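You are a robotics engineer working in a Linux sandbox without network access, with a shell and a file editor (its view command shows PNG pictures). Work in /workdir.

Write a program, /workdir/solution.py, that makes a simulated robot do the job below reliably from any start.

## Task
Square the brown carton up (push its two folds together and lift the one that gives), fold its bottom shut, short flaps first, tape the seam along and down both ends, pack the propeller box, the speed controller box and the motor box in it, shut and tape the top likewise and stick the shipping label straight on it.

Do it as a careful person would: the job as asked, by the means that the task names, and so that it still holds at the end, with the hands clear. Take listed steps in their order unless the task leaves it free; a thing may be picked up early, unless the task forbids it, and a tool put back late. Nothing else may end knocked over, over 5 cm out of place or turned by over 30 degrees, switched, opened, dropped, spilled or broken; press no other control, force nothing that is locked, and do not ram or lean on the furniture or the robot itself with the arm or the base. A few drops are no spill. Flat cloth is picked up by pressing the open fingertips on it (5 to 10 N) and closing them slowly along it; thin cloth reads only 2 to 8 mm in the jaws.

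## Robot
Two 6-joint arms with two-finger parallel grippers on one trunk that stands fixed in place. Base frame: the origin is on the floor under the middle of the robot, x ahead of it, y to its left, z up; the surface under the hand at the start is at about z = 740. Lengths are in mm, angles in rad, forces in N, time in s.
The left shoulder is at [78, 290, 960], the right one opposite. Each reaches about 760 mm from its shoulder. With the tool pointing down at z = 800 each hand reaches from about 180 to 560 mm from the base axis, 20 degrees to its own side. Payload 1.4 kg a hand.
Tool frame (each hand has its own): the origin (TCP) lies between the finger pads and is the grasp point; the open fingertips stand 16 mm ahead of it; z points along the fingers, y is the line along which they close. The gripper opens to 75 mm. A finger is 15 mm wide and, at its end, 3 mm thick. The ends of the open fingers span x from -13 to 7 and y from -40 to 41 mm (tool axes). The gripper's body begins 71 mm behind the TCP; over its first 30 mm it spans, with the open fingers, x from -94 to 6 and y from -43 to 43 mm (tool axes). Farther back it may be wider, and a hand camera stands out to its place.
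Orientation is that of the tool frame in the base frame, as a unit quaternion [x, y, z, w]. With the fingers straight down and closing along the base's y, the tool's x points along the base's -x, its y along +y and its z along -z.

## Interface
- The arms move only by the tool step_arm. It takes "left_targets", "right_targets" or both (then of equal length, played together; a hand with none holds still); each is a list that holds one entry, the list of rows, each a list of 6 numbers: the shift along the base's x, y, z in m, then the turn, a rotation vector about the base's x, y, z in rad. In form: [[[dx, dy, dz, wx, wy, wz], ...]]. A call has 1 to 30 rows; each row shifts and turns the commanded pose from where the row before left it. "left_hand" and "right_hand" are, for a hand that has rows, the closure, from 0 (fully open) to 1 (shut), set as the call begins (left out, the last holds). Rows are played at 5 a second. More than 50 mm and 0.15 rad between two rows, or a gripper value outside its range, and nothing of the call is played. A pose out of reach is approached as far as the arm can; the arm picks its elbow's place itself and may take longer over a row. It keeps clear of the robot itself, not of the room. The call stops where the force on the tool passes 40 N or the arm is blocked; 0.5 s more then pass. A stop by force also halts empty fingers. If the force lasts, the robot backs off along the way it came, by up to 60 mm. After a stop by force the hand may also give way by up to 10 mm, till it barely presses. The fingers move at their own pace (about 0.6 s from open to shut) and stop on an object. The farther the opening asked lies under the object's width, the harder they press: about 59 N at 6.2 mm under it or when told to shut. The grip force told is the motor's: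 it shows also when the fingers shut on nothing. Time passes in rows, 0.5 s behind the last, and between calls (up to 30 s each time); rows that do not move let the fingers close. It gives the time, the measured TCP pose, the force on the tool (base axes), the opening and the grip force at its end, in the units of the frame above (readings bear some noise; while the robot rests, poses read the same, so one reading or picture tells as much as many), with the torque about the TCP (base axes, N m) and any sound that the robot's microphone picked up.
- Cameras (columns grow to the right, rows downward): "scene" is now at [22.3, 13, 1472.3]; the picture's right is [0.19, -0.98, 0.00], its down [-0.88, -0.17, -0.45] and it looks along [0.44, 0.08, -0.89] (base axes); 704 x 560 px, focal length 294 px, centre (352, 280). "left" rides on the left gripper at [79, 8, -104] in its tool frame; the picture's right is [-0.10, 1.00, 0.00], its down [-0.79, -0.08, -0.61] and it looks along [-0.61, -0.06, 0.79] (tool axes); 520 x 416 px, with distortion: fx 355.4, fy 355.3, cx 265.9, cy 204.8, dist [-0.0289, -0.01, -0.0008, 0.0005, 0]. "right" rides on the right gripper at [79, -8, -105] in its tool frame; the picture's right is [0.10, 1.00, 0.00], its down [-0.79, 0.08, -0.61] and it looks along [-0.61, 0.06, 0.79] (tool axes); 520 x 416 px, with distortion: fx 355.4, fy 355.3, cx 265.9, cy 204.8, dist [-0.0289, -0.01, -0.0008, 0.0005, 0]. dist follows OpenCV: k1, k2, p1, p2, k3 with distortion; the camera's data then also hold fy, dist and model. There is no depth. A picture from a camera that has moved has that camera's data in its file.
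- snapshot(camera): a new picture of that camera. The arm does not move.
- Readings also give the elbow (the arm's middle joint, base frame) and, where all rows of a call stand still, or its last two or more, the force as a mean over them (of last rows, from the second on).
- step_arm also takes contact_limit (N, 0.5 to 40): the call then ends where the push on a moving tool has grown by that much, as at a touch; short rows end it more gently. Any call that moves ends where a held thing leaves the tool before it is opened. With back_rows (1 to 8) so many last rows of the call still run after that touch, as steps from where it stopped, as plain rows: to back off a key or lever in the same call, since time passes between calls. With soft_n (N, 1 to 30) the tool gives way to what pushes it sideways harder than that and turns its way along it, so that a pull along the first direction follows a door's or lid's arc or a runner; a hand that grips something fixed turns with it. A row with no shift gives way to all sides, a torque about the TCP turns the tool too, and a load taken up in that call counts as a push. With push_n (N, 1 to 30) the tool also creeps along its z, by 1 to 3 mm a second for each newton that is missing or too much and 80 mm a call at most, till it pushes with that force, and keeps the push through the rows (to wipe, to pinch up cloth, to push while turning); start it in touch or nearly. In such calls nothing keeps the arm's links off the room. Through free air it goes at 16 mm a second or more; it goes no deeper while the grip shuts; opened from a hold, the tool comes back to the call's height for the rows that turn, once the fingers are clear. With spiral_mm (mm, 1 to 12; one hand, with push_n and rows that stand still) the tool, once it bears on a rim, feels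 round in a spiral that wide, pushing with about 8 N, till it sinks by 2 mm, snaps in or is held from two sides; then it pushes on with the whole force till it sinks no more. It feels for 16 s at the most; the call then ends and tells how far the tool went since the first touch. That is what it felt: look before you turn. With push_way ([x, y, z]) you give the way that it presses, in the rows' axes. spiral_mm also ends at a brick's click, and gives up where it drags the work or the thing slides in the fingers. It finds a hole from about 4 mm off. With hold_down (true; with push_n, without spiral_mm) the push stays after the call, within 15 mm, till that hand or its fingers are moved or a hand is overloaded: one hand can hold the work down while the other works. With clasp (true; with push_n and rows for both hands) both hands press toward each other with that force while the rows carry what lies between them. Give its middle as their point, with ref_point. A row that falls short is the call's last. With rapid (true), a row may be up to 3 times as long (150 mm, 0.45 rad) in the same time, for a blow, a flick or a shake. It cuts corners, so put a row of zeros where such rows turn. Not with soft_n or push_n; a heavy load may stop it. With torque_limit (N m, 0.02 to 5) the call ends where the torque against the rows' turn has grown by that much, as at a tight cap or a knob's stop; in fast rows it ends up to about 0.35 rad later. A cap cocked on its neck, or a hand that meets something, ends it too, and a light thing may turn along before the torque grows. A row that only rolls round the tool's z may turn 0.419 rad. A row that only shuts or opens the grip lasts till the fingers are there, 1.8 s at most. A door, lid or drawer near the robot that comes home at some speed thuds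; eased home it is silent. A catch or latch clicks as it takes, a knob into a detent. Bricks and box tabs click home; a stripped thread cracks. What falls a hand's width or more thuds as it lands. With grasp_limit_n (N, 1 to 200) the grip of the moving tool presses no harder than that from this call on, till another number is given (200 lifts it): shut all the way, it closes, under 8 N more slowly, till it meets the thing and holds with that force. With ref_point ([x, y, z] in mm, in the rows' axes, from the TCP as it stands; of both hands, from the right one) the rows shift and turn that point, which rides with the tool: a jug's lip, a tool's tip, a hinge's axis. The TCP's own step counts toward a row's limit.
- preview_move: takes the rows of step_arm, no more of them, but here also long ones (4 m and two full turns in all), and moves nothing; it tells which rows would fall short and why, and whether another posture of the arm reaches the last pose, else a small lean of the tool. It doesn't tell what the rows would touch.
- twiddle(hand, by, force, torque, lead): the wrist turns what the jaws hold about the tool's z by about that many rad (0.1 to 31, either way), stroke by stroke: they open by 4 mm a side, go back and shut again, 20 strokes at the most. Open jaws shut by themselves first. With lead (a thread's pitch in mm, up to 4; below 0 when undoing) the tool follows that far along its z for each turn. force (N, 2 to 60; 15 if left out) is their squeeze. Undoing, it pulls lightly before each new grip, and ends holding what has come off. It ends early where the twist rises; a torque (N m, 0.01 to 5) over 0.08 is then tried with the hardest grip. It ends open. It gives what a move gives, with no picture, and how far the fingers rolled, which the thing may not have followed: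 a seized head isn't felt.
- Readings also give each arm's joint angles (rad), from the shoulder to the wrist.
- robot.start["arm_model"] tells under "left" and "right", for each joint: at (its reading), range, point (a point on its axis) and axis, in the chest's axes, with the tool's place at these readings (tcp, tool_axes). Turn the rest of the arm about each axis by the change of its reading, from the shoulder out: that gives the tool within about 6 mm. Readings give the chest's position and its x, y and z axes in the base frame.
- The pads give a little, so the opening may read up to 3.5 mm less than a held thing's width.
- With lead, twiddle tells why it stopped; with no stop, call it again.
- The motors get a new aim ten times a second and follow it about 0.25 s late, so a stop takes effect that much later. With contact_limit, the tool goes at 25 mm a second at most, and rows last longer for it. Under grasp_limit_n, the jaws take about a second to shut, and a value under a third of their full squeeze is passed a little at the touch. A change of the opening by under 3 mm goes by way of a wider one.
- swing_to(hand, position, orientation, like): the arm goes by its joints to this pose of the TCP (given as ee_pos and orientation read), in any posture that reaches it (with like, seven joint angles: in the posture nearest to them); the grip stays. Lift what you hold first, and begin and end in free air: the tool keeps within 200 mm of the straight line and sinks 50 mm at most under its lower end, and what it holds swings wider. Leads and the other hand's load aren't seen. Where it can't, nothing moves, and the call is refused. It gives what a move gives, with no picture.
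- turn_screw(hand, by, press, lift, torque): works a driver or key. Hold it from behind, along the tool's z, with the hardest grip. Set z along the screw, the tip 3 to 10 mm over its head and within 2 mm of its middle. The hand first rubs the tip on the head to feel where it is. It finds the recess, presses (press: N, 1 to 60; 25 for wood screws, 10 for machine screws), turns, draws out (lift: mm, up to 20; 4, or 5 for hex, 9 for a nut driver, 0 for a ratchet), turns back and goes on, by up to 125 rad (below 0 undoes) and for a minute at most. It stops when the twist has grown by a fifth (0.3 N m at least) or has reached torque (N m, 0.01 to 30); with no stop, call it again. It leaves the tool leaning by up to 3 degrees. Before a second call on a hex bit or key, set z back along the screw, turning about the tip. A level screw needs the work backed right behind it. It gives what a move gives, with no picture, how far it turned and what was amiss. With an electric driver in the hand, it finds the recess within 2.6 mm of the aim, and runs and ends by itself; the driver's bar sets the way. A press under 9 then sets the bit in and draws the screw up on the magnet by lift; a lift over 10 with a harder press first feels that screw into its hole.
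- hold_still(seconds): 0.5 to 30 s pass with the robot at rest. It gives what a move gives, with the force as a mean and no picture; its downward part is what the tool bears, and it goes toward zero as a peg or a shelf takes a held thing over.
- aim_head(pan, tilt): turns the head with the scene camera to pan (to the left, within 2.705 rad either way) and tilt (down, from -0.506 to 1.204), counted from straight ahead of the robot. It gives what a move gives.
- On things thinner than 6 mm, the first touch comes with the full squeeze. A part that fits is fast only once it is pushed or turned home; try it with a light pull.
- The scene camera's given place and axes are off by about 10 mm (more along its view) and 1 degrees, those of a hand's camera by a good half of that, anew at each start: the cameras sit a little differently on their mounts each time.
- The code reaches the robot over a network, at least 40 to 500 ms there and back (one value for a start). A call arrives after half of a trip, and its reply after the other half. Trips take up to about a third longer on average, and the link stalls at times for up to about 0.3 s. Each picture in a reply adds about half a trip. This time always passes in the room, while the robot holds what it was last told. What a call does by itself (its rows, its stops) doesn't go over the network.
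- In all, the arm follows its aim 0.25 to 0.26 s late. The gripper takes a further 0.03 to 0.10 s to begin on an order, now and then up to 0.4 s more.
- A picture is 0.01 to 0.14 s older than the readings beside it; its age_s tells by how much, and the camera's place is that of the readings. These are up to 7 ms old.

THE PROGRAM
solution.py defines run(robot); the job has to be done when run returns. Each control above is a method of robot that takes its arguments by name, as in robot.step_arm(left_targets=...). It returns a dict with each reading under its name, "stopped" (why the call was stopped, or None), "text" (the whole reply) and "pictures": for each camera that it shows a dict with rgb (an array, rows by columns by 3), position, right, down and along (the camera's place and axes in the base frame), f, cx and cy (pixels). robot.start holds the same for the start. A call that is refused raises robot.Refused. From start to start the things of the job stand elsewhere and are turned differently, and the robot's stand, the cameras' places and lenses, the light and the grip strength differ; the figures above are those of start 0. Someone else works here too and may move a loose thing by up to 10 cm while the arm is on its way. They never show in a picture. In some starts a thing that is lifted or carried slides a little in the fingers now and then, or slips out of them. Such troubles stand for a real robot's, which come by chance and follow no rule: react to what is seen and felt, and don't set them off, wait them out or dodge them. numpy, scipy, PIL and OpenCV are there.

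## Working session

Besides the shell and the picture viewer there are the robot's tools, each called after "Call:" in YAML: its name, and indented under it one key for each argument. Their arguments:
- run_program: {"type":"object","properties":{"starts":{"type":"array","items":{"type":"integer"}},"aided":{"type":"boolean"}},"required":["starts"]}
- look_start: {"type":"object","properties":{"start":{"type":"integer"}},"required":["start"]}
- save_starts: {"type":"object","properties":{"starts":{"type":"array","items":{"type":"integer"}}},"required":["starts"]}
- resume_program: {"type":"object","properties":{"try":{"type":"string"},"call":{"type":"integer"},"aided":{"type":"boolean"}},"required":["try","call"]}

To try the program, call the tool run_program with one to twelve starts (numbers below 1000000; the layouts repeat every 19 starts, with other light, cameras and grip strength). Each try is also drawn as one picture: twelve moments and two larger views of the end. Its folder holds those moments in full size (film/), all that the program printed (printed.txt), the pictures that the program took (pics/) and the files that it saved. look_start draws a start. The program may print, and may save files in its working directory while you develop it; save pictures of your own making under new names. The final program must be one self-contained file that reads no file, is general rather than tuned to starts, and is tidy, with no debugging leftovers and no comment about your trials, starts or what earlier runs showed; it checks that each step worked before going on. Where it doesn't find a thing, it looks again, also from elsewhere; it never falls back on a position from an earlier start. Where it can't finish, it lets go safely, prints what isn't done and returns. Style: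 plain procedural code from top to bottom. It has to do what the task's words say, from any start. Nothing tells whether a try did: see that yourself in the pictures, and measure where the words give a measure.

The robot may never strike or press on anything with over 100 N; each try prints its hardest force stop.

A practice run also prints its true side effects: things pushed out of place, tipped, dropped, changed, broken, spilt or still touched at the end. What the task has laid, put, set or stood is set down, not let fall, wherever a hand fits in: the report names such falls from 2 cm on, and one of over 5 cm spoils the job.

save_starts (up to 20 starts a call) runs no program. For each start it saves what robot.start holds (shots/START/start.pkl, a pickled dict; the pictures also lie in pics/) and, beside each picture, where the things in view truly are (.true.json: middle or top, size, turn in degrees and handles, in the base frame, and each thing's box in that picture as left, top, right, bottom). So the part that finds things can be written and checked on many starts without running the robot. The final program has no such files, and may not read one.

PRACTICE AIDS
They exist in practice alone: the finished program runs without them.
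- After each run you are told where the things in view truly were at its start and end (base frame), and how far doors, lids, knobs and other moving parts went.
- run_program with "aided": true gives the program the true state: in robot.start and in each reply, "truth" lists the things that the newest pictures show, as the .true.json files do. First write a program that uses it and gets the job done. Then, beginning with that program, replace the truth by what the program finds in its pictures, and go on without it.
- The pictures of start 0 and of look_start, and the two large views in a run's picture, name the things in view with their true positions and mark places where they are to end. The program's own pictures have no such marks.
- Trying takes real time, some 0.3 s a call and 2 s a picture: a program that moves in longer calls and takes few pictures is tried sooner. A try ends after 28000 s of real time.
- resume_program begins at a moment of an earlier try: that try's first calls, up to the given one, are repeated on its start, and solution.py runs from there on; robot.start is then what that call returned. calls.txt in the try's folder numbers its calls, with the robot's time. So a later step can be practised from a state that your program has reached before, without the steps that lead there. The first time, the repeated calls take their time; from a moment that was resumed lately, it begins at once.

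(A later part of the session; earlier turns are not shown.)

```bash
cd /workdir; cat src/k_taping.py src/z_run.py
```

```text
# ------------------------------------------------------------------ taping

TAPING_GRASP = gun_grasp(15, 180)
GUN_UPRIGHT = np.array([[0, 0, -1], [0, -1, 0], [-1, 0, 0.0]])
HOLD_DOWN = 11.0


def top_of(carton):
    return carton_slabs(carton)[:4, :, 2].max() + CARD / 2


def roller_goal(carton, along, height, tilt, push=0, down=0):
    """The gun's roller so far along the seam and over the top, with its handle tilted ahead."""
    held = holding('tape gun', TAPING_GRASP)
    return held._replace(p=np.array([0, along, top_of(carton) + height]), R=Rx(-tilt) @ GUN_UPRIGHT @ held.R,
                         point=(GUN_ROLLER + GUN_HEIGHT * UP - held.p) @ held.R, force=push * LEFT - down * UP)


def straddle_goal(carton, angle, down=0, push=0):
    """The left fingers, one on each long flap, as those stand at an angle."""
    height = top_of(carton) + 7.5 * sin(42) + 55 * cos(angle) + CARD / 2 * (sin(angle) - 1)
    jaws = min(2 * (71.8 - 55 * sin(angle) + CARD / 2 * cos(angle)), 75)
    return Goal(np.array([0, 65, height]), tool(0, 0, -42, -90), TIP, jaws, push * LEFT - down * UP)


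def steady_goal(carton, down=0, push=0):
    """The left fingers on the far edge of the top, out of the gun's way."""
    return Goal(np.array([58, 60, top_of(carton)]), tool(-140, 50), HEEL, 0.0, push * LEFT - down * UP)


def taping(carton):
    def pose(left, *roller):
        return {'left': left, 'right': roller_goal(carton, *roller)}
    first, second = straddle_goal(carton, 90, HOLD_DOWN), steady_goal(carton, HOLD_DOWN)
    return [{None: [pose(second, 117, -45, 56, -5.5), pose(first, -117, -45, -25, 5.5),
                    pose(second, 150, -30, 45), pose(second, 117, -45, 32, -4),
                    pose(backed(straddle_goal(carton, 36), 0, 50), -145, 30, -15),
                    pose(first, -135, -45, -25), pose(first, -40, 10, 0, 1, 7),
                    pose(backed(second, 0, 40), -40, 10, 0, 1, 7), pose(second, 30, 10, 20, 1, 7),
                    pose(second, 88, 10, 50, 0, 7), {'body': carton_body(carton)}]}]


def ready_gun():
    """Lay the gun where it is out of the way and can be taken up for taping."""
    seek('tape gun')
    place = world.places['tape gun']
    if grasp_ease('tape gun', 'right', TAPING_GRASP, place[None])[0] < 0.5:
        if not put_aside('tape gun', carton_body(world.carton) + [*world.carton.place[:2], 0, 100]):
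            raise Trouble('the tape gun cannot be taken up')
        seek('tape gun')


def roll(*stops, **options):
    work(*[{'right': roller_goal(world.carton, *stop)} for stop in stops], **options)


def hold(*goals, **options):
    work(*[{'left': goal} for goal in goals], **options)


def check_roller(stretch):
    """The roller has kept to its track, and tape has been heard to come off the roll on this stretch."""
    if 'rip' in world.heard:
        world.taped.add(stretch)
    if norm(lag('right')) > 16:
        raise Trouble('the roller has left its track on the ' + stretch)
    if stretch not in world.taped:
        raise Trouble('the tape does not stick to the ' + stretch)
    world.heard = []


def hold_flaps_down():
    """Press both long flaps shut with the left fingers, while the gun waits at the right end."""
    carton = world.carton
    flaps = list(upper_flaps(carton)[1])
    first = max(carton.flaps[flaps].min(), 36)
    approach({'left': backed(straddle_goal(carton, first), 0, 50), 'right': roller_goal(carton, -145, 30, -15)})
    hold(backed(straddle_goal(carton, first), 0, 3), rest=2)
    world.maybe = [with_flaps(carton, flaps, 90)]
    for angle in (45, 55, 65, 75, 90):
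        if angle > first or angle == 90:
            hold(straddle_goal(carton, angle, HOLD_DOWN * sin(angle)), step=6, rest=2)
            if norm(lag('left')) > 30:
                raise Trouble('a finger has missed its flap')
    if abs(lag('left')[2]) > 10:
        raise Trouble('the long flaps do not lie shut')


def tape_right_end():
    carton = world.carton
    roll((-135, -45, -25), step=12, rest=3)
    settle('right')
    roll((-118, -45, -25), step=5)
    world.heard = []
    work(*[{'left': straddle_goal(carton, 90, HOLD_DOWN, push), 'right': roller_goal(carton, -117, -45, -25, press)}
           for push, press in ((0, 2), (-2.5, 5.5))], rest=3)
    roll((-117, -15, -25, 5.5), step=5, rest=2)
    check_roller('right end')
    work({'left': straddle_goal(carton, 90, HOLD_DOWN), 'right': roller_goal(carton, -117, -13, -25, 1)})


def tape_along_seam():
    """Start the tape on the top, where it then holds the flaps; move the left hand aside and roll on."""
    carton = world.carton
    roll((-119, 8, -22), (-116, 24, -18), (-93, 22, -12), step=4, rest=2)
    settle('right')
    if lag('right')[1] > 6:
        raise Trouble('the roller does not get onto the top')
    roll((-93, 11, -12), (-93, 10, -12, 0.5, 2), (-93, 10, -12, 1, 7), step=4, rest=3)
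    roll((-70, 10, -5, 1, 7), (-40, 10, 0, 1, 7), step=5, rest=2)
    check_roller('seam')

    hold(straddle_goal(carton, 90), rest=2)
    hold(backed(straddle_goal(carton, 90), 30, 25), step=6)
    world.carton, world.maybe = world.maybe[0], [carton]
    travel(left=placed(backed(steady_goal(carton), 0, 40), carton.place))
    hold(backed(steady_goal(carton), 0, 1), step=8, rest=2)
    hold(steady_goal(carton, HOLD_DOWN), rest=2)
    roll((-10, 10, 8, 1, 7), (30, 10, 20, 1, 7), (60, 10, 35, 1, 7), (88, 10, 50, 0, 7), step=5, turn=3, rest=2)
    check_roller('seam')


def tape_left_end():
    """Roll down the end, and tilt the gun back until its blade cuts the tape."""
    carton = world.carton
    world.arms['right'].trim = np.zeros(6)
    roll((92, 10, 52, 0, 1), (112, 14, 55), (123, 6, 56), (121, -10, 56), step=4, rest=2)
    settle('right')
    world.heard = []
    work(*[{'left': steady_goal(carton, HOLD_DOWN, push), 'right': roller_goal(carton, 117, -10, 56, press, 0.5)}
           for push, press in ((0, -2), (2.5, -5.5))], rest=3)
    roll((117, -45, 56, -5.5, 0.5), step=4, rest=2)
    check_roller('left end')
    for tilt in (48, 40, 32, 26):
        if 'snap' not in world.heard:
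            roll((117, -45, tilt, -4), turn=2.3, rest=2)
    work({'left': steady_goal(carton, HOLD_DOWN), 'right': roller_goal(carton, 121, -45, 38)})
    roll((150, -30, 45), step=8)
    hold(steady_goal(carton), backed(steady_goal(carton), 20, 40), step=8)
    park(left=5)
    roll((150, 50, 40))


def check_tape(view):
    """All along the seam, the top has to be of a deeper colour than on both sides of it."""
    carton = world.carton

    def colour(xs, ys):
        uv = project(view, at_place(grid(xs, ys, [top_of(carton)]), carton.place)).astype(np.float32)
        red, _, blue = cv2.remap(view.image, uv[None], None, cv2.INTER_LINEAR)[0].mean(0)
        return red / blue

    for along in range(-98, 98, 14):
        ys = np.arange(along, along + 14)
        if colour(np.arange(-14, 15), ys) < 1.35 * colour(np.r_[-60:-34, 34:60], ys):
            raise Trouble('the tape does not cover the whole seam')


def tape_seam():
    bend_long_flaps()
    ready_gun()
    arrange(taping, TAPING_PLACES)
    seek('tape gun')
    pick('tape gun', 'right', TAPING_GRASP)
    hold_flaps_down()
    tape_right_end()
    tape_along_seam()
    tape_left_end()
    put('tape gun', 'right', *world.arms['right'].taken)
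    check_tape(survey())
    world.taped = set()


# ------------------------------------------------------------------ packing

# For each box, in the order of packing: its middle across and along the carton, how far ahead of
# it and how deep the fingertips hold it, and the hand's pitch and lean. The hand with its camera
# is nearly as long as the carton and the wrist has to clear the far flap, which leaves little choice.
STOWAGE = {'propeller box': (40, 0, 10, 14, 5, 19),
           'speed controller box': (-18, -59, 22, 12, -18, -2),
           'motor box': (-21, 18, -13, 12, 0, -6)}
BETWEEN_ARMS = grid((280, 340), (40, 110), [TABLE], [65])


def stowing_grasp(name, yaw):
    ahead, depth, pitch = STOWAGE[name][2:5]
    return box_grasp(name, yaw, pitch, ahead, depth)


def stow_goal(name, way_round, height=0):
    """A box in the hand, so high over its place in the carton."""
    across, along, _, _, _, lean = STOWAGE[name]
    held = holding(name, stowing_grasp(name, 0))
    lean = np.interp(height, (110, 180), (lean, max(lean, 10)))
    R = Ry(-lean) @ Rz(90 * way_round)
    floor = TABLE + 2 * CARD + BOXES[name][1] / 2 * abs(sin(lean))
    p = [across, way_round * along, floor] + R @ (held.p - TABLE * UP)
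    p[0] -= across * min(height / 160, 1)
    return held._replace(p=p + height * UP, R=R @ held.R)


def packing(carton):
    """The stowage may be turned end for end, until the first box is in."""
    ways_round = [world.way_round] if world.packed else [-1, 1]
    walls = carton_slabs(carton._replace(place=ZERO))
    return [{way_round: [{'right': stow_goal(name, way_round, height), 'walls': walls}
                         for name in STOWAGE if name not in world.packed for height in (0, 110, 180)]
             for way_round in ways_round}, {None: [{'body': carton_body(carton)}]}]


def lies_in_carton(name, view):
    """Whether a view down into the carton shows a box's colour there."""
    inside = silhouette(view, [carton_slabs(world.carton)[:4].reshape(-1, 3)])
    seen = cv2.erode((shows(view, BOX_COLOURS[name]) & inside).astype(np.uint8), np.ones((3, 3))).sum()
    world.quality = seen / inside.sum()
    return seen > 0.002 * inside.sum()


def stowing_ease(name, places):
    """The ease of taking a box from some places as it has to be held for stowing, by grasp and place."""
    return np.array([grasp_ease(name, 'right', stowing_grasp(name, yaw), places) for yaw in box_yaws(name)])


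def take_for_stowing(name):
    """Pick a box up with the right hand; if need be, first lay it out for that between the arms."""
    for tries in range(5):
        seek(name)
        easy = stowing_ease(name, world.places[name][None])[:, 0]
        if easy.max() > (0.25 if tries else 0.5):
            return pick(name, 'right', stowing_grasp(name, box_yaws(name)[easy.argmax()]))
        spots = spots_for(name)
        if not relocate(name, spots, np.clip(stowing_ease(name, spots).max(0) - 0.35, 0, 0.8)):
            if easy.max() < 0.25 and not any(put_aside(other, BETWEEN_ARMS) for other in loose_things()
                                             if other != name and apart(BETWEEN_ARMS, other) < 0):
                break
    raise Trouble('the %s is out of reach' % name)


def pack_box(name):
    world.way_round = way_round = arrange(packing, PACKING_PLACES)[0]
    take_for_stowing(name)

    jaws = BOXES[name][1] + 8
    approach({'right': stow_goal(name, way_round, 180)})
    settle('right', within=3)
    check_hold('right')
    work(*[{'right': stow_goal(name, way_round, height)} for height in (160, 110, 40)], step=12)
    let_go('right', placed(stow_goal(name, way_round), world.carton.place), jaws)
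    world.packed = world.packed + [name]
    work(*[{'right': stow_goal(name, way_round, height)._replace(jaws=jaws, cargo=NOTHING)}
           for height in (40, 110, 160, 180)], step=15, rest=3)
    if not lies_in_carton(name, take('right')):
        world.packed = world.packed[:-1]
        raise Trouble('the %s is not in the carton' % name)
    survey()


def pack():
    if world.carton.place[1] > PACKING_PLACES[:, 1].max() + 15:
        carry(packing, PACKING_PLACES)
    for name in STOWAGE:
        if name not in world.packed:
            pack_box(name)


# ------------------------------------------------------------------ labelling

def label_goal(style, height=2, jaws=0.0):
    """The fingers at the label's near end, in a frame that lies at that end and runs along it."""
    yaw, pitch, roll = style
    return Goal(np.array([16.0, 0, height]), tool(yaw, pitch, 0, roll), TIP, jaws)


def with_label(goal):
    spheres = np.array([[ahead, 0, 0] for ahead in (25, 60)]) @ goal.R + TIP
    return goal._replace(cargo=Cargo('label', 0.0, 0.0, ZERO, np.c_[spheres, [30, 30]]))


def peeling(style):
    """Up to the label, round its end, and up and back with it; about the feeder's place."""
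    goal = shifted(label_goal(style, jaws=30.0), LABEL_END)
    return [shifted(goal, [-45, 0, 50]), shifted(goal, [-34, 0, 0]), goal] + [
        shifted(goal, by, jaws=0.0) for by in ([-4, 0, 13], [-14, 0, 38], [-29, 0, 68], [-45, 0, 105])]


def label_place(hand, side):
    """Where the label's near end is to lie: lengthwise on the top, beside the seam."""
    return np.array([side * 31, -SIDE[hand] * 50, SIDE[hand] * 90])


def laying_pose(carton, style, height=6):
    hand, grasp, side, _ = style
    goal = label_goal(grasp, top_of(carton) + height)
    return {hand: placed(with_label(goal) if height > 20 else goal, label_place(hand, side))}


def pressing_pose(carton, style, along, across=0, height=0, down=0):
    hand, _, side, (yaw, pitch) = style
    R = tool(yaw, pitch)
    goal = Goal(np.array([along, across, top_of(carton) + tip_depth(R, UP) + height]), R, TIP, 0.0, -down * UP)
    return {OTHER[hand]: placed(goal, label_place(hand, side))}


def label_grasps():
    """The few best ways to take the label off the feeder, or the way in which it is held."""
    if world.label_grasp:
        return [world.label_grasp]
    grasps = [(hand, (yaw, pitch, roll)) for hand in HANDS for yaw in (0, -25, 25) for pitch in (60, 48)
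              for roll in (90, -90)]
    eases = [ease([{hand: goal} for goal in peeling(grasp)], world.places['label feeder'][None],
                  obstacles('label feeder', 'carton'))[0] for hand, grasp in grasps]
    scores = [min(easy, 1) - abs(grasp[0]) / 100 - (60 - grasp[1]) / 50
              for easy, (hand, grasp) in zip(eases, grasps)]
    return [grasps[i] for i in np.argsort(scores)[::-1][:3] if scores[i] > max(scores) - 0.35]


def labelling(carton):
    grasps = label_grasps()
    styles = [(hand, grasp, side, press) for hand, grasp in grasps for side in (1, -1)
              for press in ((150, 25), (-150, 25), (-100, 25), (100, 25))]
    at_feeder = room_of([{hand: goal} for hand, grasp in grasps for goal in peeling(grasp)[:3]],
                        world.places['label feeder'])
    return [{style: [{**laying_pose(carton, style), **pressing_pose(carton, style, 76, down=5)},
                     laying_pose(carton, style, 80), pressing_pose(carton, style, 10, height=40),
                     hovering(laying_pose(carton, style), 70)] for style in styles},
            {None: [{'body': carton_body(carton), 'walls': carton_slabs(carton._replace(place=ZERO)),
                     'clear of': at_feeder + [0, 0, 0, 10]}]}]


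def white_share(view, solid):
    marks = whiteness(view)[silhouette(view, [solid])]
    return (marks > 0).sum() / max((marks != 0).sum(), 1)


def take_label():
    """Pinch the label where it stands out from the feeder, and peel it off."""
    seek('label feeder')
    hand, grasp = arrange(labelling, LABELLING_PLACES)[0][:2]
    seek('label feeder')
    place = world.places['label feeder']
    way = [placed(goal, place) for goal in peeling(grasp)]
    travel(**{hand: way[0]})
    seen = find(take('scene'), 'label feeder', place, least=0.15)
    if seen is not None and norm(seen[:2] - place[:2]) > 25:
        raise Trouble('the feeder has been moved')
    move(rest=2, **{hand: way[1]})
    settle(hand)
    move(step=8, rest=3, **{hand: way[2]})
    if norm(lag(hand)) > 10:
        raise Trouble('the fingers do not get to the label')
    grip(hand, 0.0)
    move(step=5, **{hand: way[3:-1] + [with_label(way[-1])]})
    world.label_grasp = hand, grasp
    if white_share(survey(), at_place(LABEL, place)) > 0.5:
        world.label_grasp = None
        move(**{hand: world.arms[hand].goal._replace(jaws=30.0, cargo=NOTHING)})
        raise Trouble('the label is still on the feeder')


def lay_label():
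    """Lower the label onto the top, pin its far end with the other hand, and let go of it."""
    carton = world.carton
    world.label_style = style = best_styles(labelling(carton), carton.place)[0][0]
    hand = style[0]
    approach(laying_pose(carton, style, 80))
    work(laying_pose(carton, style, 40), rest=2)
    settle(hand)
    work(laying_pose(carton, style), step=5, rest=2)
    travel(**{OTHER[hand]: placed(pressing_pose(carton, style, 76, height=40)[OTHER[hand]], carton.place)})
    work(pressing_pose(carton, style, 76), step=8, rest=2)
    work(pressing_pose(carton, style, 76, down=5), rest=3)
    goal = world.arms[hand].goal._replace(jaws=15.0, cargo=NOTHING)
    back = Rz(carton.place[2]) @ (-SIDE[hand] * LEFT)
    move(rest=3, **{hand: shifted(goal, 6 * UP)})
    move(step=5, **{hand: [shifted(goal, 6 * UP + 25 * back), shifted(goal, 40 * UP + 60 * back)]})
    work(pressing_pose(carton, style, 76), pressing_pose(carton, style, 76, height=40))
    survey()


def label_on_carton(view):
    """Where the label's near end lies on the carton's top, and how it is turned there."""
    carton, (hand, _, side, _) = world.carton, world.label_style
    shape = block((0, 100), (-30, 30), [top_of(carton)])

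    def laid(place):
        return at_place(at_place(shape, place), carton.place)
    score = scorer(view, whiteness(view), laid(label_place(hand, side)), 50)
    place = climb(lambda place: score([laid(place)]), label_place(hand, side), (8, 8, 6))[0]
    if white_share(view, laid(place)) < 0.7:
        raise Trouble('the label does not lie on the top')
    return place


def press_label():
    """Press the label down in its middle and at its corners, and check that it lies straight."""
    carton, style = world.carton, world.label_style
    approach(pressing_pose(carton, style, 45, height=40))
    for along, across in ((45, 0), (88, -18), (88, 18), (12, -18), (12, 18)):
        work(*[pressing_pose(carton, style, along, across, height, down)
               for height, down in ((12, 0), (0, 0), (0, 5), (0, 5), (0, 5), (0, 0), (12, 0))], step=8)
    work(pressing_pose(carton, style, 12, 18, 50))
    if abs(wrap(label_on_carton(survey())[2], 90)) > 8:
        raise Trouble('the label is not straight')


# ------------------------------------------------------------------ the job

def plan_room():
    """The room that all the jobs on the carton take, each at its best place."""
    tubes = [Carton(ZERO, turns, 90.0, np.repeat([90.0 * (turns > INVERTED), 0], 4)) for turns in range(4)]
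    jobs = [(squaring(world.carton), SQUARING_PLACES)] + [(turning(tube), TURNING_PLACES) for tube in tubes[:3]]
    for tube in tubes[INVERTED], tubes[UPRIGHT]:
        sliding = carrying(with_flaps(tube, range(4), 90))
        jobs += [(taping(tube) + sliding, TAPING_PLACES),
                 (short_folding(tube) + long_folding(tube) + sliding, FOLDING_PLACES)]
    places = [choose(places, job_ease(job, places))[0] for job, places in jobs]
    rooms = [best_styles(job, place)[1] for (job, _), place in zip(jobs, places)]
    rooms.append(best_styles(carrying(world.carton), places[0], world.carton.place)[1])
    rooms.append(body_of(carton_slabs(tubes[UPRIGHT]._replace(place=places[-1]))) + [0, 0, 0, 65])
    return np.vstack(rooms)


def clear_table():
    """Put aside what lies in the room that the job takes."""
    world.room = plan_room()
    for name in loose_things():
        if apart(world.room, name) < 12:
            put_aside(name, world.room)
    survey()


def invert():
    turn_to(INVERTED, lambda carton: short_folding(carton) + long_folding(carton), FOLDING_PLACES)


def set_upright():
    turn_to(UPRIGHT, lambda carton: packing(carton) + short_folding(carton), FOLDING_PLACES)


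def put_gun_back():
    """Lay the gun where it was found, with the carton out of its way."""
    home = world.homes['tape gun']
    if gaps(body_of(carton_slabs(world.carton)), solids_of('tape gun', home)).min() < 25:
        carry(carrying, TURNING_PLACES + 40 * LEFT)
    seek('tape gun')
    if has_moved(world.places['tape gun'], home):
        relocate('tape gun', home[None], np.ones(1))
        seek('tape gun')
    off = world.places['tape gun'] - home
    if norm(off[:2]) > 30 or abs(wrap(off[2])) > 18:
        raise Trouble('the tape gun is not back in its place')


STEPS = (('find the things', take_stock),
         ('make room', clear_table),
         ('square the carton up', square_up),
         ('stand it on its head', invert),
         ('fold the short bottom flaps', fold_short_flaps),
         ('fold the long bottom flaps', bend_long_flaps),
         ('tape the bottom', tape_seam),
         ('turn it upright', set_upright),
         ('pack the boxes', pack),
         ('fold the short top flaps', fold_short_flaps),
         ('fold the long top flaps', bend_long_flaps),
         ('tape the top', tape_seam),
         ('take the label', take_label),
         ('lay the label on the top', lay_label),
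         ('press the label down', press_label),
         ('put the tape gun back', put_gun_back))


def attempt(name, step):
    """Do a step; after a trouble, draw back, look again and go on from what is seen."""
    for tries in range(5):
        try:
            if tries:
                withdraw()
                if step != take_stock:
                    survey()
            step()
            return True
        except (Trouble, world.robot.Refused) as trouble:
            print('%s: %s' % (name, trouble))
    return False


def start(robot):
    world.places, world.homes, world.carton, world.maybe = {}, {}, None, []
    world.head_errors, world.packed, world.taped, world.label_grasp = np.zeros(6), [], set(), None
    start_arms(robot)


def run(robot):
    start(robot)
    for k, (name, step) in enumerate(STEPS):
        if not attempt(name, step):
            print('Not done: ' + ', '.join(name for name, _ in STEPS[k:]))
            break
    withdraw()
```

```bash
cd /workdir; cat src/g_looking.py src/h_planning.py src/i_handling.py src/f_finding.py
```

```text
# ------------------------------------------------------------------ looking

def lookouts(target):
    """Views of the table from the head, with the arms drawn aside, and then from the hands."""
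    for left, right in ((5, 30), (12, 80), (-8, 10), (35, 55)):
        park(left=left, right=right)
        yield take('scene')
    for hand in HANDS:
        if not world.arms[hand].goal.cargo.name:
            for goal in spread_views(hand, target, 3):
                travel(rest=4, **{hand: goal})
                yield take(hand)
            park()


def seek(name):
    """Look for a thing until it is found."""
    near = world.places.get(name)
    for view in lookouts(np.r_[(400, -100) if near is None else near[:2], TABLE]):
        place = find(view, name, near)
        if place is not None:
            world.places[name] = place
            return
    raise Trouble('the %s is not to be seen' % name)


def has_moved(place, before, period=360):
    return norm(place[:2] - before[:2]) > 12 or abs(wrap(place[2] - before[2], period)) > 8


def survey():
    """Find the carton afresh, and with it the other things that are in view; gives that view."""
    for view in lookouts(np.r_[world.carton.place[:2], TABLE + 60]):
        carton = find_carton(view, [world.carton] + world.maybe)
        if carton:
            break
    else:
        raise Trouble('the carton is not to be seen')
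    world.carton, world.maybe = carton, []
    for name in loose_things() + ['label feeder']:
        place = find(view, name, world.places[name])
        if place is not None and has_moved(place, world.places[name], 90):
            world.places[name] = place
    return view


def make_sure_of_carton():
    """Check, with the hands close by, that the carton is still where it was seen."""
    view = take('scene')
    carton = shift_carton(view, evidence(view, 'card', brown_things('carton')), world.carton)[0]
    if has_moved(carton.place, world.carton.place):
        world.carton = carton
        raise Trouble('the carton has moved')


def take_stock():
    """Find all the things, and learn from the flat carton how the arms and cameras are off."""
    world.reply = world.robot.aim_head(pan=-0.3, tilt=1.08)
    world.carton = None
    seek('tape gun')
    world.carton = Carton(np.array([400.0, -200.0, 0.0]), FLAT, 2.0, np.zeros(8))
    for view in lookouts(np.r_[world.carton.place[:2], TABLE]):
        carton = find_carton(view, [world.carton])
        if carton and view.camera == 'scene':
            world.carton = world.carton._replace(place=carton.place)
            break
    else:
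        raise Trouble('the carton is not to be seen')
    for name in ('leaflet', 'label feeder', *BOXES):
        seek(name)

    views = [view]
    for hand in HANDS:
        for goal in spread_views(hand, np.r_[world.carton.place[:2], TABLE], 12):
            travel(rest=4, **{hand: goal})
            views.append(take(hand))
        park()
    make_sure_of_carton()
    errors, misses = fit_errors(views)
    if np.median(np.concatenate(misses)) > 0.8:
        raise Trouble('the views of the carton do not agree')
    world.head_errors = errors['scene']
    for hand in HANDS:
        world.arms[hand].errors = errors[hand]
        adopt(hand)

    world.carton = world.carton._replace(place=world.carton.place + errors['carton'])
    for name in list(world.places):
        seek(name)

    # The table is trusted to reach as far to the front as the things do, and well past the gun.
    corners = obstacles('leaflet')[len(FIXTURES):].reshape(-1, 3)
    world.front, world.right = max(corners[:, 0].min(), 190), min(world.places['tape gun'][1] - 290, -750)


# ------------------------------------------------------------------ planning
#
# A pose is a dict with a goal for one hand or both, given about a thing's place. It may also hold
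# the 'body' that the hands move, its 'walls' that have to stay clear of the wrist or 'clear of' some
# room, the 'share' of the way to that place at which it is taken, and an 'offset' from that place.
# A job is a list of parts; each part is a dict of the styles it can be done in, with their poses.
# Ease is 1 where there is fair room for the joints and round the arms, and 0 where there is none.

# The places of the carton at which the arms may be able to do each of its jobs.
SQUARING_PLACES = grid(range(335, 471, 15), range(-335, -154, 20), range(-20, 5, 6))
TURNING_PLACES = grid(range(375, 481, 15), range(-255, -79, 25), range(-26, -1, 6))
FOLDING_PLACES = grid(range(335, 426, 15), range(-250, -89, 20), range(-10, 7, 4))
PACKING_PLACES = grid(range(350, 411, 15), range(-250, -169, 20), range(-10, 7, 4))
TAPING_PLACES = grid(range(395, 471, 15), range(-250, -89, 20), range(32, 53, 4))
LABELLING_PLACES = grid(range(370, 471, 20), range(-290, -89, 25), range(4, 53, 8))


def body_of(solids):
    """Boxes as a cloud of small spheres."""
    edges = solids[:, [4, 2, 1]] - solids[:, :1]
    points = (solids[:, :1] + grid(np.linspace(0, 1, 5), (0, 1), (0, 1)) @ edges).reshape(-1, 3)
    return np.c_[points, np.zeros(len(points))]


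def carton_body(carton, shift=ZERO):
    return body_of(carton_slabs(carton._replace(place=ZERO)) + shift)[::2]


def stance(pose, places):
    """For each place, the ease of a pose for the arms alone, and all that it fills as spheres."""
    easy, arms, aimed = np.full(len(places), 2.0), [], []
    for hand in HANDS:
        if hand in pose:
            goal = placed(pose[hand], places)
            q, margin = solve(hand, goal)
            aims = q + outer_torques(chain(hand, q), goal) / STIFFNESS
            arms.append(arm_spheres(hand, q, goal.jaws, goal.cargo))
            aimed.append(arm_spheres(hand, aims - world.arms[hand].errors[:6], goal.jaws))
            easy = np.min([easy, margin / 0.12, (joint_margin(aims) + 0.04) / 0.12,
                           clearance(aimed[-1], GUARDED) / 14], 0)
    if 'walls' in pose:
        outside = arms[0][:, -20:] if arms else pose['clear of'] + np.zeros((len(places), 1, 4))
        outside = np.dstack([from_place(outside[..., :3], places[:, None]), outside[..., 3]])
        easy = np.minimum(easy, gaps(outside, pose['walls']).min(-1) / 10 + 0.2)
    if len(arms) == 2:
        easy = np.minimum(easy, np.minimum(sphere_gap(*arms), sphere_gap(*aimed)) / 20)
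    if 'body' in pose:
        arms.append(np.insert(at_place(pose['body'][:, :3], places[:, None]), 3, 0, axis=-1))
    return easy, np.concatenate(arms, -2)


def on_the_way(pose, places, start):
    places = places if start is None else start + pose.get('share', 1) * (places - start)
    return places + apply(Rz(places[:, 2]), pose.get('offset', ZERO))


def ease(poses, places, solids, movable=(), start=None, slack=0):
    """The ease of going through some poses, for each place. Movable things only lessen it."""
    easy = np.full(len(places), 2.0)
    for pose in poses:
        live = np.flatnonzero(easy > 0)
        if len(live):
            own, spheres = stance(pose, on_the_way(pose, places[live], start))
            easy[live] = np.minimum(easy[live], own)
            live, spheres = live[own > 0], spheres[own > 0]
        if len(live):
            easy[live] = np.minimum(easy[live], (gaps(spheres, solids).min(-1) + slack) / 20)
            if len(movable):
                easy[live] = np.minimum(easy[live], np.maximum(gaps(spheres, movable).min(-1) / 15, 0.9))
    return easy


def rate(job, places, start=None):
    """The ease of each part of a job on the carton, by style and place."""
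    solids = obstacles('carton', *loose_things())
    movable = np.array([solid for name in loose_things() for solid in solids_of(name, world.places[name])])
    return [np.array([ease(poses, places, solids, movable, start) for poses in part.values()])
            for part in job]


def job_ease(job, places, start=None):
    return np.min([ratings.max(0) for ratings in rate(job, places, start)], 0)


def choose(places, easy):
    """The place that is easiest along with those round it, as the carton may land off; and its ease."""
    nearness = np.exp(-(((places[:, None] - places) / [22, 28, 7]) ** 2).sum(-1))
    easy = np.clip(easy, 0, 1)
    best = (easy + 2 * nearness @ easy / nearness.sum(1).max()).argmax()
    return places[best], easy[best]


def room_of(poses, place, start=None):
    return np.vstack([stance(pose, on_the_way(pose, place[None], start))[1][0] for pose in poses])


def best_styles(job, place, start=None):
    """The style in which each part of a job is best done at a place, and the room that it takes."""
    styles = [list(part)[np.minimum(ratings, 1.05).argmax()]
              for part, ratings in zip(job, rate(job, place[None], start))]
    return styles, np.vstack([room_of(part[style], place, start) for part, style in zip(job, styles)])


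# ------------------------------------------------------------------ picking and putting

def gun_grasp(pitch, roll, lean=0):
    """The open fingers astride the handle, as near to the roll as their backs allow."""
    return Goal(np.array([-38 if roll else -54, -16.5, GUN_HEIGHT + 2]), tool(0, pitch, lean, roll), jaws=48.0)


def box_grasp(name, yaw, pitch, ahead=0, depth=18):
    """The open fingers astride a box, with the camera toward yaw and the tips so far ahead."""
    width, height = BOXES[name][1:]
    return Goal(Rz(yaw) @ [ahead, 0, TABLE + height - depth], tool(yaw, pitch, 0, 180), TIP,
                min(width + 20, 75.0), squeeze=BOX_SQUEEZE)


def holding(name, grasp):
    """A grasp, in the thing's own frame, shut on that thing."""
    tcp = grasp.p - grasp.R @ grasp.point
    if name in BOXES:
        spheres = body_of(solids_of(name, ZERO))
        width, mass, middle = BOXES[name][1], BOX_MASS, spheres[:, :3].mean(0)
    else:
        spheres = GUN_SPHERES + [0, 0, GUN_HEIGHT, 0]
        width, mass, middle = GUN_HANDLE + 11 * abs(grasp.R[2, 1]), GUN_MASS, GUN_MIDDLE + GUN_HEIGHT * UP
    spheres = np.c_[(spheres[:, :3] - tcp) @ grasp.R, spheres[:, 3]]
    return grasp._replace(jaws=0.0, cargo=Cargo(name, width, mass, (middle - tcp) @ grasp.R, spheres))


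def box_yaws(name):
    return range(0, 360, 90 if BOXES[name][0] == BOXES[name][1] else 180)


def grasp_ease(name, hand, grasp, places):
    """The ease of taking a thing from each of some places, or of putting it there."""
    lifted = shifted(holding(name, grasp), 60 * UP, jaws=grasp.jaws)
    poses = [{hand: goal} for goal in (grasp, backed(grasp, 75), lifted)]
    return ease(poses, places, obstacles(name), slack=4)


def holds(hand, cargo):
    return abs(opening(hand) + 1.5 - cargo.width) < 4.5


def check_hold(hand):
    cargo = world.arms[hand].goal.cargo
    if not holds(hand, cargo):
        raise Trouble('the %s is not in the hand' % cargo.name)


def come_over(name, hand, grasp):
    """Bring the open hand over a thing, following it if it has been moved; gives its place."""
    period = np.array([2000, 2000, 360 // len(box_yaws(name)) if name in BOXES else 360])
    for _ in range(3):
        place = world.places[name]
        travel(rest=3, **{hand: backed(placed(grasp, place), 75)})
        seen = find(take(hand), name, place, least=0.3)
        if seen is None:
            break
        seen = place + wrap(seen - place, period)
        if not has_moved(seen, place):
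            return seen if name in BOXES else place
        world.places[name] = seen
        if grasp_ease(name, hand, grasp, seen[None])[0] < 0.2:
            break
    raise Trouble('the %s is not where it was seen' % name)


def pick(name, hand, grasp):
    place = come_over(name, hand, grasp)
    world.homes.setdefault(name, place)
    goal = placed(grasp, place)
    move(rest=2, **{hand: goal})
    settle(hand)
    if norm(measured(hand).p - goal.p) > 6:
        raise Trouble('the fingers do not get round the ' + name)
    grip(hand, 0.0, grasp.squeeze)
    held = placed(holding(name, grasp), place)
    if not holds(hand, held.cargo):
        grip(hand, grasp.jaws)
        raise Trouble('the fingers have missed the ' + name)
    world.arms[hand].taken = grasp, world.places.pop(name)
    move(**{hand: [held, shifted(held, 60 * UP)]})
    check_hold(hand)


def let_go(hand, goal, jaws):
    """Lower the cargo the last bit to a goal, until it rests, and open the fingers."""
    move(rest=2, **{hand: shifted(goal, 8 * UP)})
    settle(hand, within=3)
    check_hold(hand)
    move(step=4, **{hand: shifted(goal, force=-UP)})
    move(rest=2, **{hand: goal._replace(cargo=NOTHING)})
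    grip(hand, jaws, goal.squeeze)


def put(name, hand, grasp, place):
    goal = placed(holding(name, grasp), place)
    travel(**{hand: shifted(goal, 60 * UP)})
    let_go(hand, goal, grasp.jaws)
    world.places[name] = place
    move(step=15, **{hand: backed(world.arms[hand].goal, 75)})


def spots_for(name):
    """The free places on the table that a thing could be put in."""
    if name in BOXES:
        spots = grid(range(220, 600, 25), range(-300, 300, 25), range(-180, 180, 20))
    else:
        spots = grid(range(300, 600, 25), range(-720, -400, 25), range(-30, 91, 10))
    points = at_place(body_of(solids_of(name, ZERO))[:, :3], spots[:, None])
    spheres = np.insert(points, 3, 0, axis=-1)
    low, high = points.min(1), points.max(1)
    free = (low[:, 0] > world.front) & (high[:, 1] < 310) & (low[:, 1] > world.right)
    return spots[free][gaps(spheres[free], obstacles(name)).min(-1) > 25]


def relocate(name, spots, worth):
    """Move a thing to one of some spots: one that is easy and worth much, and near if possible."""
    seek(name)
    place, best = world.places[name], (0,)
    if name in BOXES:
        aheads = [ahead for ahead in (0, -15, 15, -30, 30, -45, 45) if abs(ahead) < BOXES[name][0] / 2 - 20]
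        grasps = [box_grasp(name, yaw, pitch, ahead) for ahead in aheads
                  for yaw in box_yaws(name) for pitch in (0, -15, 15, -30, 30)]
    else:
        grasps = [gun_grasp(pitch, roll, lean) for lean in (0, -18, 18)
                  for pitch, roll in ((0, 0), (15, 0), (30, 0), (45, 0), (0, 180), (15, 180))]
    good = np.flatnonzero(worth > 0)
    good = good[np.argsort(norm(spots[good] - place, axis=1) / 2000 - worth[good])[:400]]
    spots, worth = spots[good], worth[good] * (1 - norm(spots[good] - place, axis=1) / 3000)
    for hand in HANDS:
        for grasp in grasps:
            first = grasp_ease(name, hand, grasp, place[None])[0]
            if first > 0.2 and len(spots) and min(first, 1.2) * 0.9 * worth.max() > best[0]:
                score = min(first, 1.2) * np.minimum(grasp_ease(name, hand, grasp, spots) - 0.2, 0.9) * worth
                score /= 1 + 100 * abs(grasp.R[2, 1])   # a leaning hand is the last resort
                if score.max() > best[0]:
                    best = score.max(), hand, grasp, spots[score.argmax()]
    if not best[0]:
        return False
    hand, grasp, spot = best[1:]
    pick(name, hand, grasp)
    put(name, hand, grasp, spot)
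    return True


def out_of(room, name, spots):
    """For each spot, 1 if a thing there is well out of some room, down to 0 if it is in the way."""
    low = room[room[:, 2] - room[:, 3] < TABLE + 90]
    distances = np.array([gaps(low, solids_of(name, spot)).min(initial=200) for spot in spots])
    return np.clip((distances - 18) / 25, 0, 1)


def put_aside(name, room):
    """Move a thing out of some room; the gun best goes where it is easily taken up for taping."""
    spots = spots_for(name)
    worth = out_of(room, name, spots) * (0.3 + 0.7 * out_of(world.room, name, spots))
    if name not in BOXES:
        stretch = norm((placed(TAPING_GRASP, spots).p - SHOULDER['right'])[:, :2], axis=1)
        worth *= np.interp(stretch, (480, 550), (1, 0.5))
        worth *= np.clip(grasp_ease(name, 'right', TAPING_GRASP, spots) - 0.55, 0.04, 0.6)
    return relocate(name, spots, worth)


def apart(room, name):
    return gaps(room, solids_of(name, world.places[name])).min()


def make_room(room):
    """Put aside a thing that lies in some room, or one that hems it in; tell whether one was moved."""
    blocking = [name for name in loose_things() if apart(room, name) < 12]
    if any(put_aside(name, room) for name in blocking):
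        return True
    for name in blocking:
        if apart(room, name) < 0:
            around = body_of(solids_of(name, world.places[name])) + [0, 0, 0, 60]
            if any(put_aside(other, np.vstack([room, around])) for other in loose_things()
                   if other != name and apart(around, other) < 12):
                return True
            raise Trouble('the %s is in the way' % name)
    return False


def withdraw():
    """Let go of the work, draw the hands back, and put what they hold where it was taken from."""
    for hand in HANDS:
        adopt(hand)
        goal = world.arms[hand].goal
        if goal.cargo.mass and not holds(hand, goal.cargo):
            world.places[goal.cargo.name] = np.r_[goal.p[:2], 0]
            goal = goal._replace(cargo=NOTHING)
        if not goal.cargo.name:
            move(rest=4, **{hand: goal._replace(jaws=np.clip(opening(hand) + 10, 26, 75))})
        goal = world.arms[hand].goal
        ways = [backed(goal, back, up) for back, up in ((50, 20), (25, 50), (0, 50), (20, 0), (0, 0))]
        move(**{hand: next(way for way in ways if solve(hand, way)[1] > 0 or way is ways[-1])})
    park()
    for hand in HANDS:
        renew_aim(hand)
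    for hand, arm in world.arms.items():
        if arm.goal.cargo.mass:
            put(arm.goal.cargo.name, hand, *arm.taken)
            park()


# ------------------------------------------------------------------ finding the things

def looks_of(name):
    """A thing's colour, its parts of that colour, its white parts, and how it may be turned."""
    if name in BOXES:
        length, width, height = BOXES[name]
        xs, ys, top = (-length / 2, length / 2), (-width / 2, width / 2), TABLE + height
        parts = [block(xs, (-0.1 * width, ys[1]), [top]), block(xs, ys, (top - height / 4, top))]
        parts += [block([x], ys, (TABLE, top)) for x in xs]
        stripe = block(xs, (-0.43 * width, -0.1 * width), [top])
        return BOX_COLOURS[name], parts, [stripe], range(-180, 180, 15)
    if name == 'tape gun':
        hub = disc((39, 9), 36, [GUN_HEIGHT + 24])
        handle = block((-152, -22), (-26.5, -6.5), (GUN_HEIGHT - 14, GUN_HEIGHT + 15))
        return 'red', [hub, handle], [], range(-180, 180, 12)
    if name == 'label feeder':
        return 'slate', [FEEDER], [LABEL], range(-75, 76, 15)
    return 'drawn', DRAWINGS, [], range(-40, 41, 8)


def brown_things(without):
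    """The things of the carton's colour, as boxes."""
    solids = list(carton_slabs(world.carton)) if world.carton and without != 'carton' else []
    for name, parts in (('tape gun', GUN_SOLIDS[1:] + GUN_HEIGHT * UP), ('leaflet', np.array(DRAWINGS))):
        if name in world.places and name != without:
            solids += list(at_place(parts, world.places[name]))
    return solids


def without_print(view, layer):
    size = 5 if view.camera == 'scene' else 9
    return cv2.morphologyEx(layer, cv2.MORPH_CLOSE, np.ones((size, size)))


def whiteness(view):
    """Evidence for white paper, which is brighter than the table around it."""
    level = (np.clip(view.image.max(2), 0, 2) * 127).astype(np.uint8)
    around = cv2.medianBlur(level, 61 if view.camera == 'scene' else 181) / 127
    white = without_print(view, view.image.min(2)) > 1.08 * around
    return np.where(view.hidden | view.glare, 0, np.where(white, 1, -1)).astype(np.float32)


def find(view, name, near=None, least=0.35):
    """Where a thing is in a view, or None if it is not seen well enough."""
    colour, parts, whites, yaws = looks_of(name)
    marks = evidence(view, colour, brown_things(name) if colour == 'drawn' else (),
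                     carton_slabs(world.carton) if world.carton else ())
    if name in BOXES:
        marks = without_print(view, marks)
    white = whiteness(view) if whites else 0 * marks

    def laid(place):
        return [at_place(part, place) for part in parts], [at_place(part, place) for part in whites]

    def fit(starts, reach, steps):
        around = np.vstack([at_place(np.vstack(parts), place) for place in starts])
        coloured, blank = scorer(view, marks, around, reach), scorer(view, white, around, reach)

        def score(place):
            solids, holes = laid(place)
            return coloured(solids, holes) + (0.5 * blank(holes) if whites else 0)
        return [climb(score, start, steps, 4) for start in sorted(starts, key=score)[-4:]]

    anchors = [part.mean(0) for part in parts]
    fits = [] if near is None else fit([near], 60, (12, 12, 6))
    for patches in zip(*[blobs(view, marks, anchor[2], 4 if name == 'leaflet' else 2) for anchor in anchors]):
        fits += fit([np.r_[middle - (Rz(yaw) @ anchor)[:2], yaw]
                     for middle, anchor in zip(patches, anchors) for yaw in yaws], 30, (6, 6, 6))
    if not fits:
        return None
    place, score = fit([max(fits, key=lambda found: found[1])[0]], 12, (2, 2, 1))[0]
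    solids, holes = laid(place)
    size = scorer(view, np.ones_like(marks), np.vstack(solids), 12)
    area = size(solids, holes) + 0.25 * size(holes)
    world.quality = score / max(area, 1)
    return np.r_[place[:2], wrap(place[2])] if score > max(least * area, 30) else None


def shift_carton(view, marks, belief):
    """The carton moved, with its shape as believed, to where it best fits a view; and its score."""
    shape = carton_slabs(belief._replace(place=ZERO))
    starts = [belief.place]
    for middle in blobs(view, marks, shape[..., 2].mean(), 1):
        starts += [np.r_[middle, belief.place[2] + turn] for turn in range(-45, 46, 15)]
    patch = scorer(view, marks, np.vstack([at_place(shape, start) for start in starts]), 60, 300)

    def score(place):
        return patch(at_place(shape, place)) - 0.1 * norm(place - belief.place)
    fits = [climb(score, start, (12, 12, 6), 4) for start in (belief.place, max(starts, key=score))]
    place, best = max(fits, key=lambda found: found[1])
    return belief._replace(place=place), best


def find_carton(view, beliefs):
    """The carton's place and shape in a view, from the shapes that it may have; or None."""
    marks = evidence(view, 'card', brown_things('carton'))
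    belief = max((shift_carton(view, marks, belief) for belief in beliefs), key=lambda found: found[1])[0]
    spread = np.r_[30, 30, 15, 10 if belief.wall > 4 else 0.3, np.where(np.abs(belief.flaps - 45) < 38, 10, 2)]
    patch = scorer(view, marks, carton_slabs(belief), 40)

    def shaped(x):
        x = x * spread
        return Carton(belief.place + x[:3], belief.turns, belief.wall + x[3], belief.flaps + x[4:])

    x, score = climb(lambda x: patch(carton_slabs(shaped(x))) - 4 * x @ x, np.zeros(12),
                     [0.15] * 3 + [1] * 9, 3)
    for reach in (4, 2):
        edges = card_edges(view, carton_slabs(shaped(x)), reach)
        x = least_squares(lambda x: np.r_[x, 0.7 * softened(edge_misses(edges, carton_slabs(shaped(x))))],
                          x, max_nfev=8).x
    area = silhouette(view, carton_slabs(shaped(x))).sum()
    world.quality = score / max(area, 1), len(edges.uv), edges.sought
    return shaped(x) if score > 0.4 * area and len(edges.uv) > 15 else None
```

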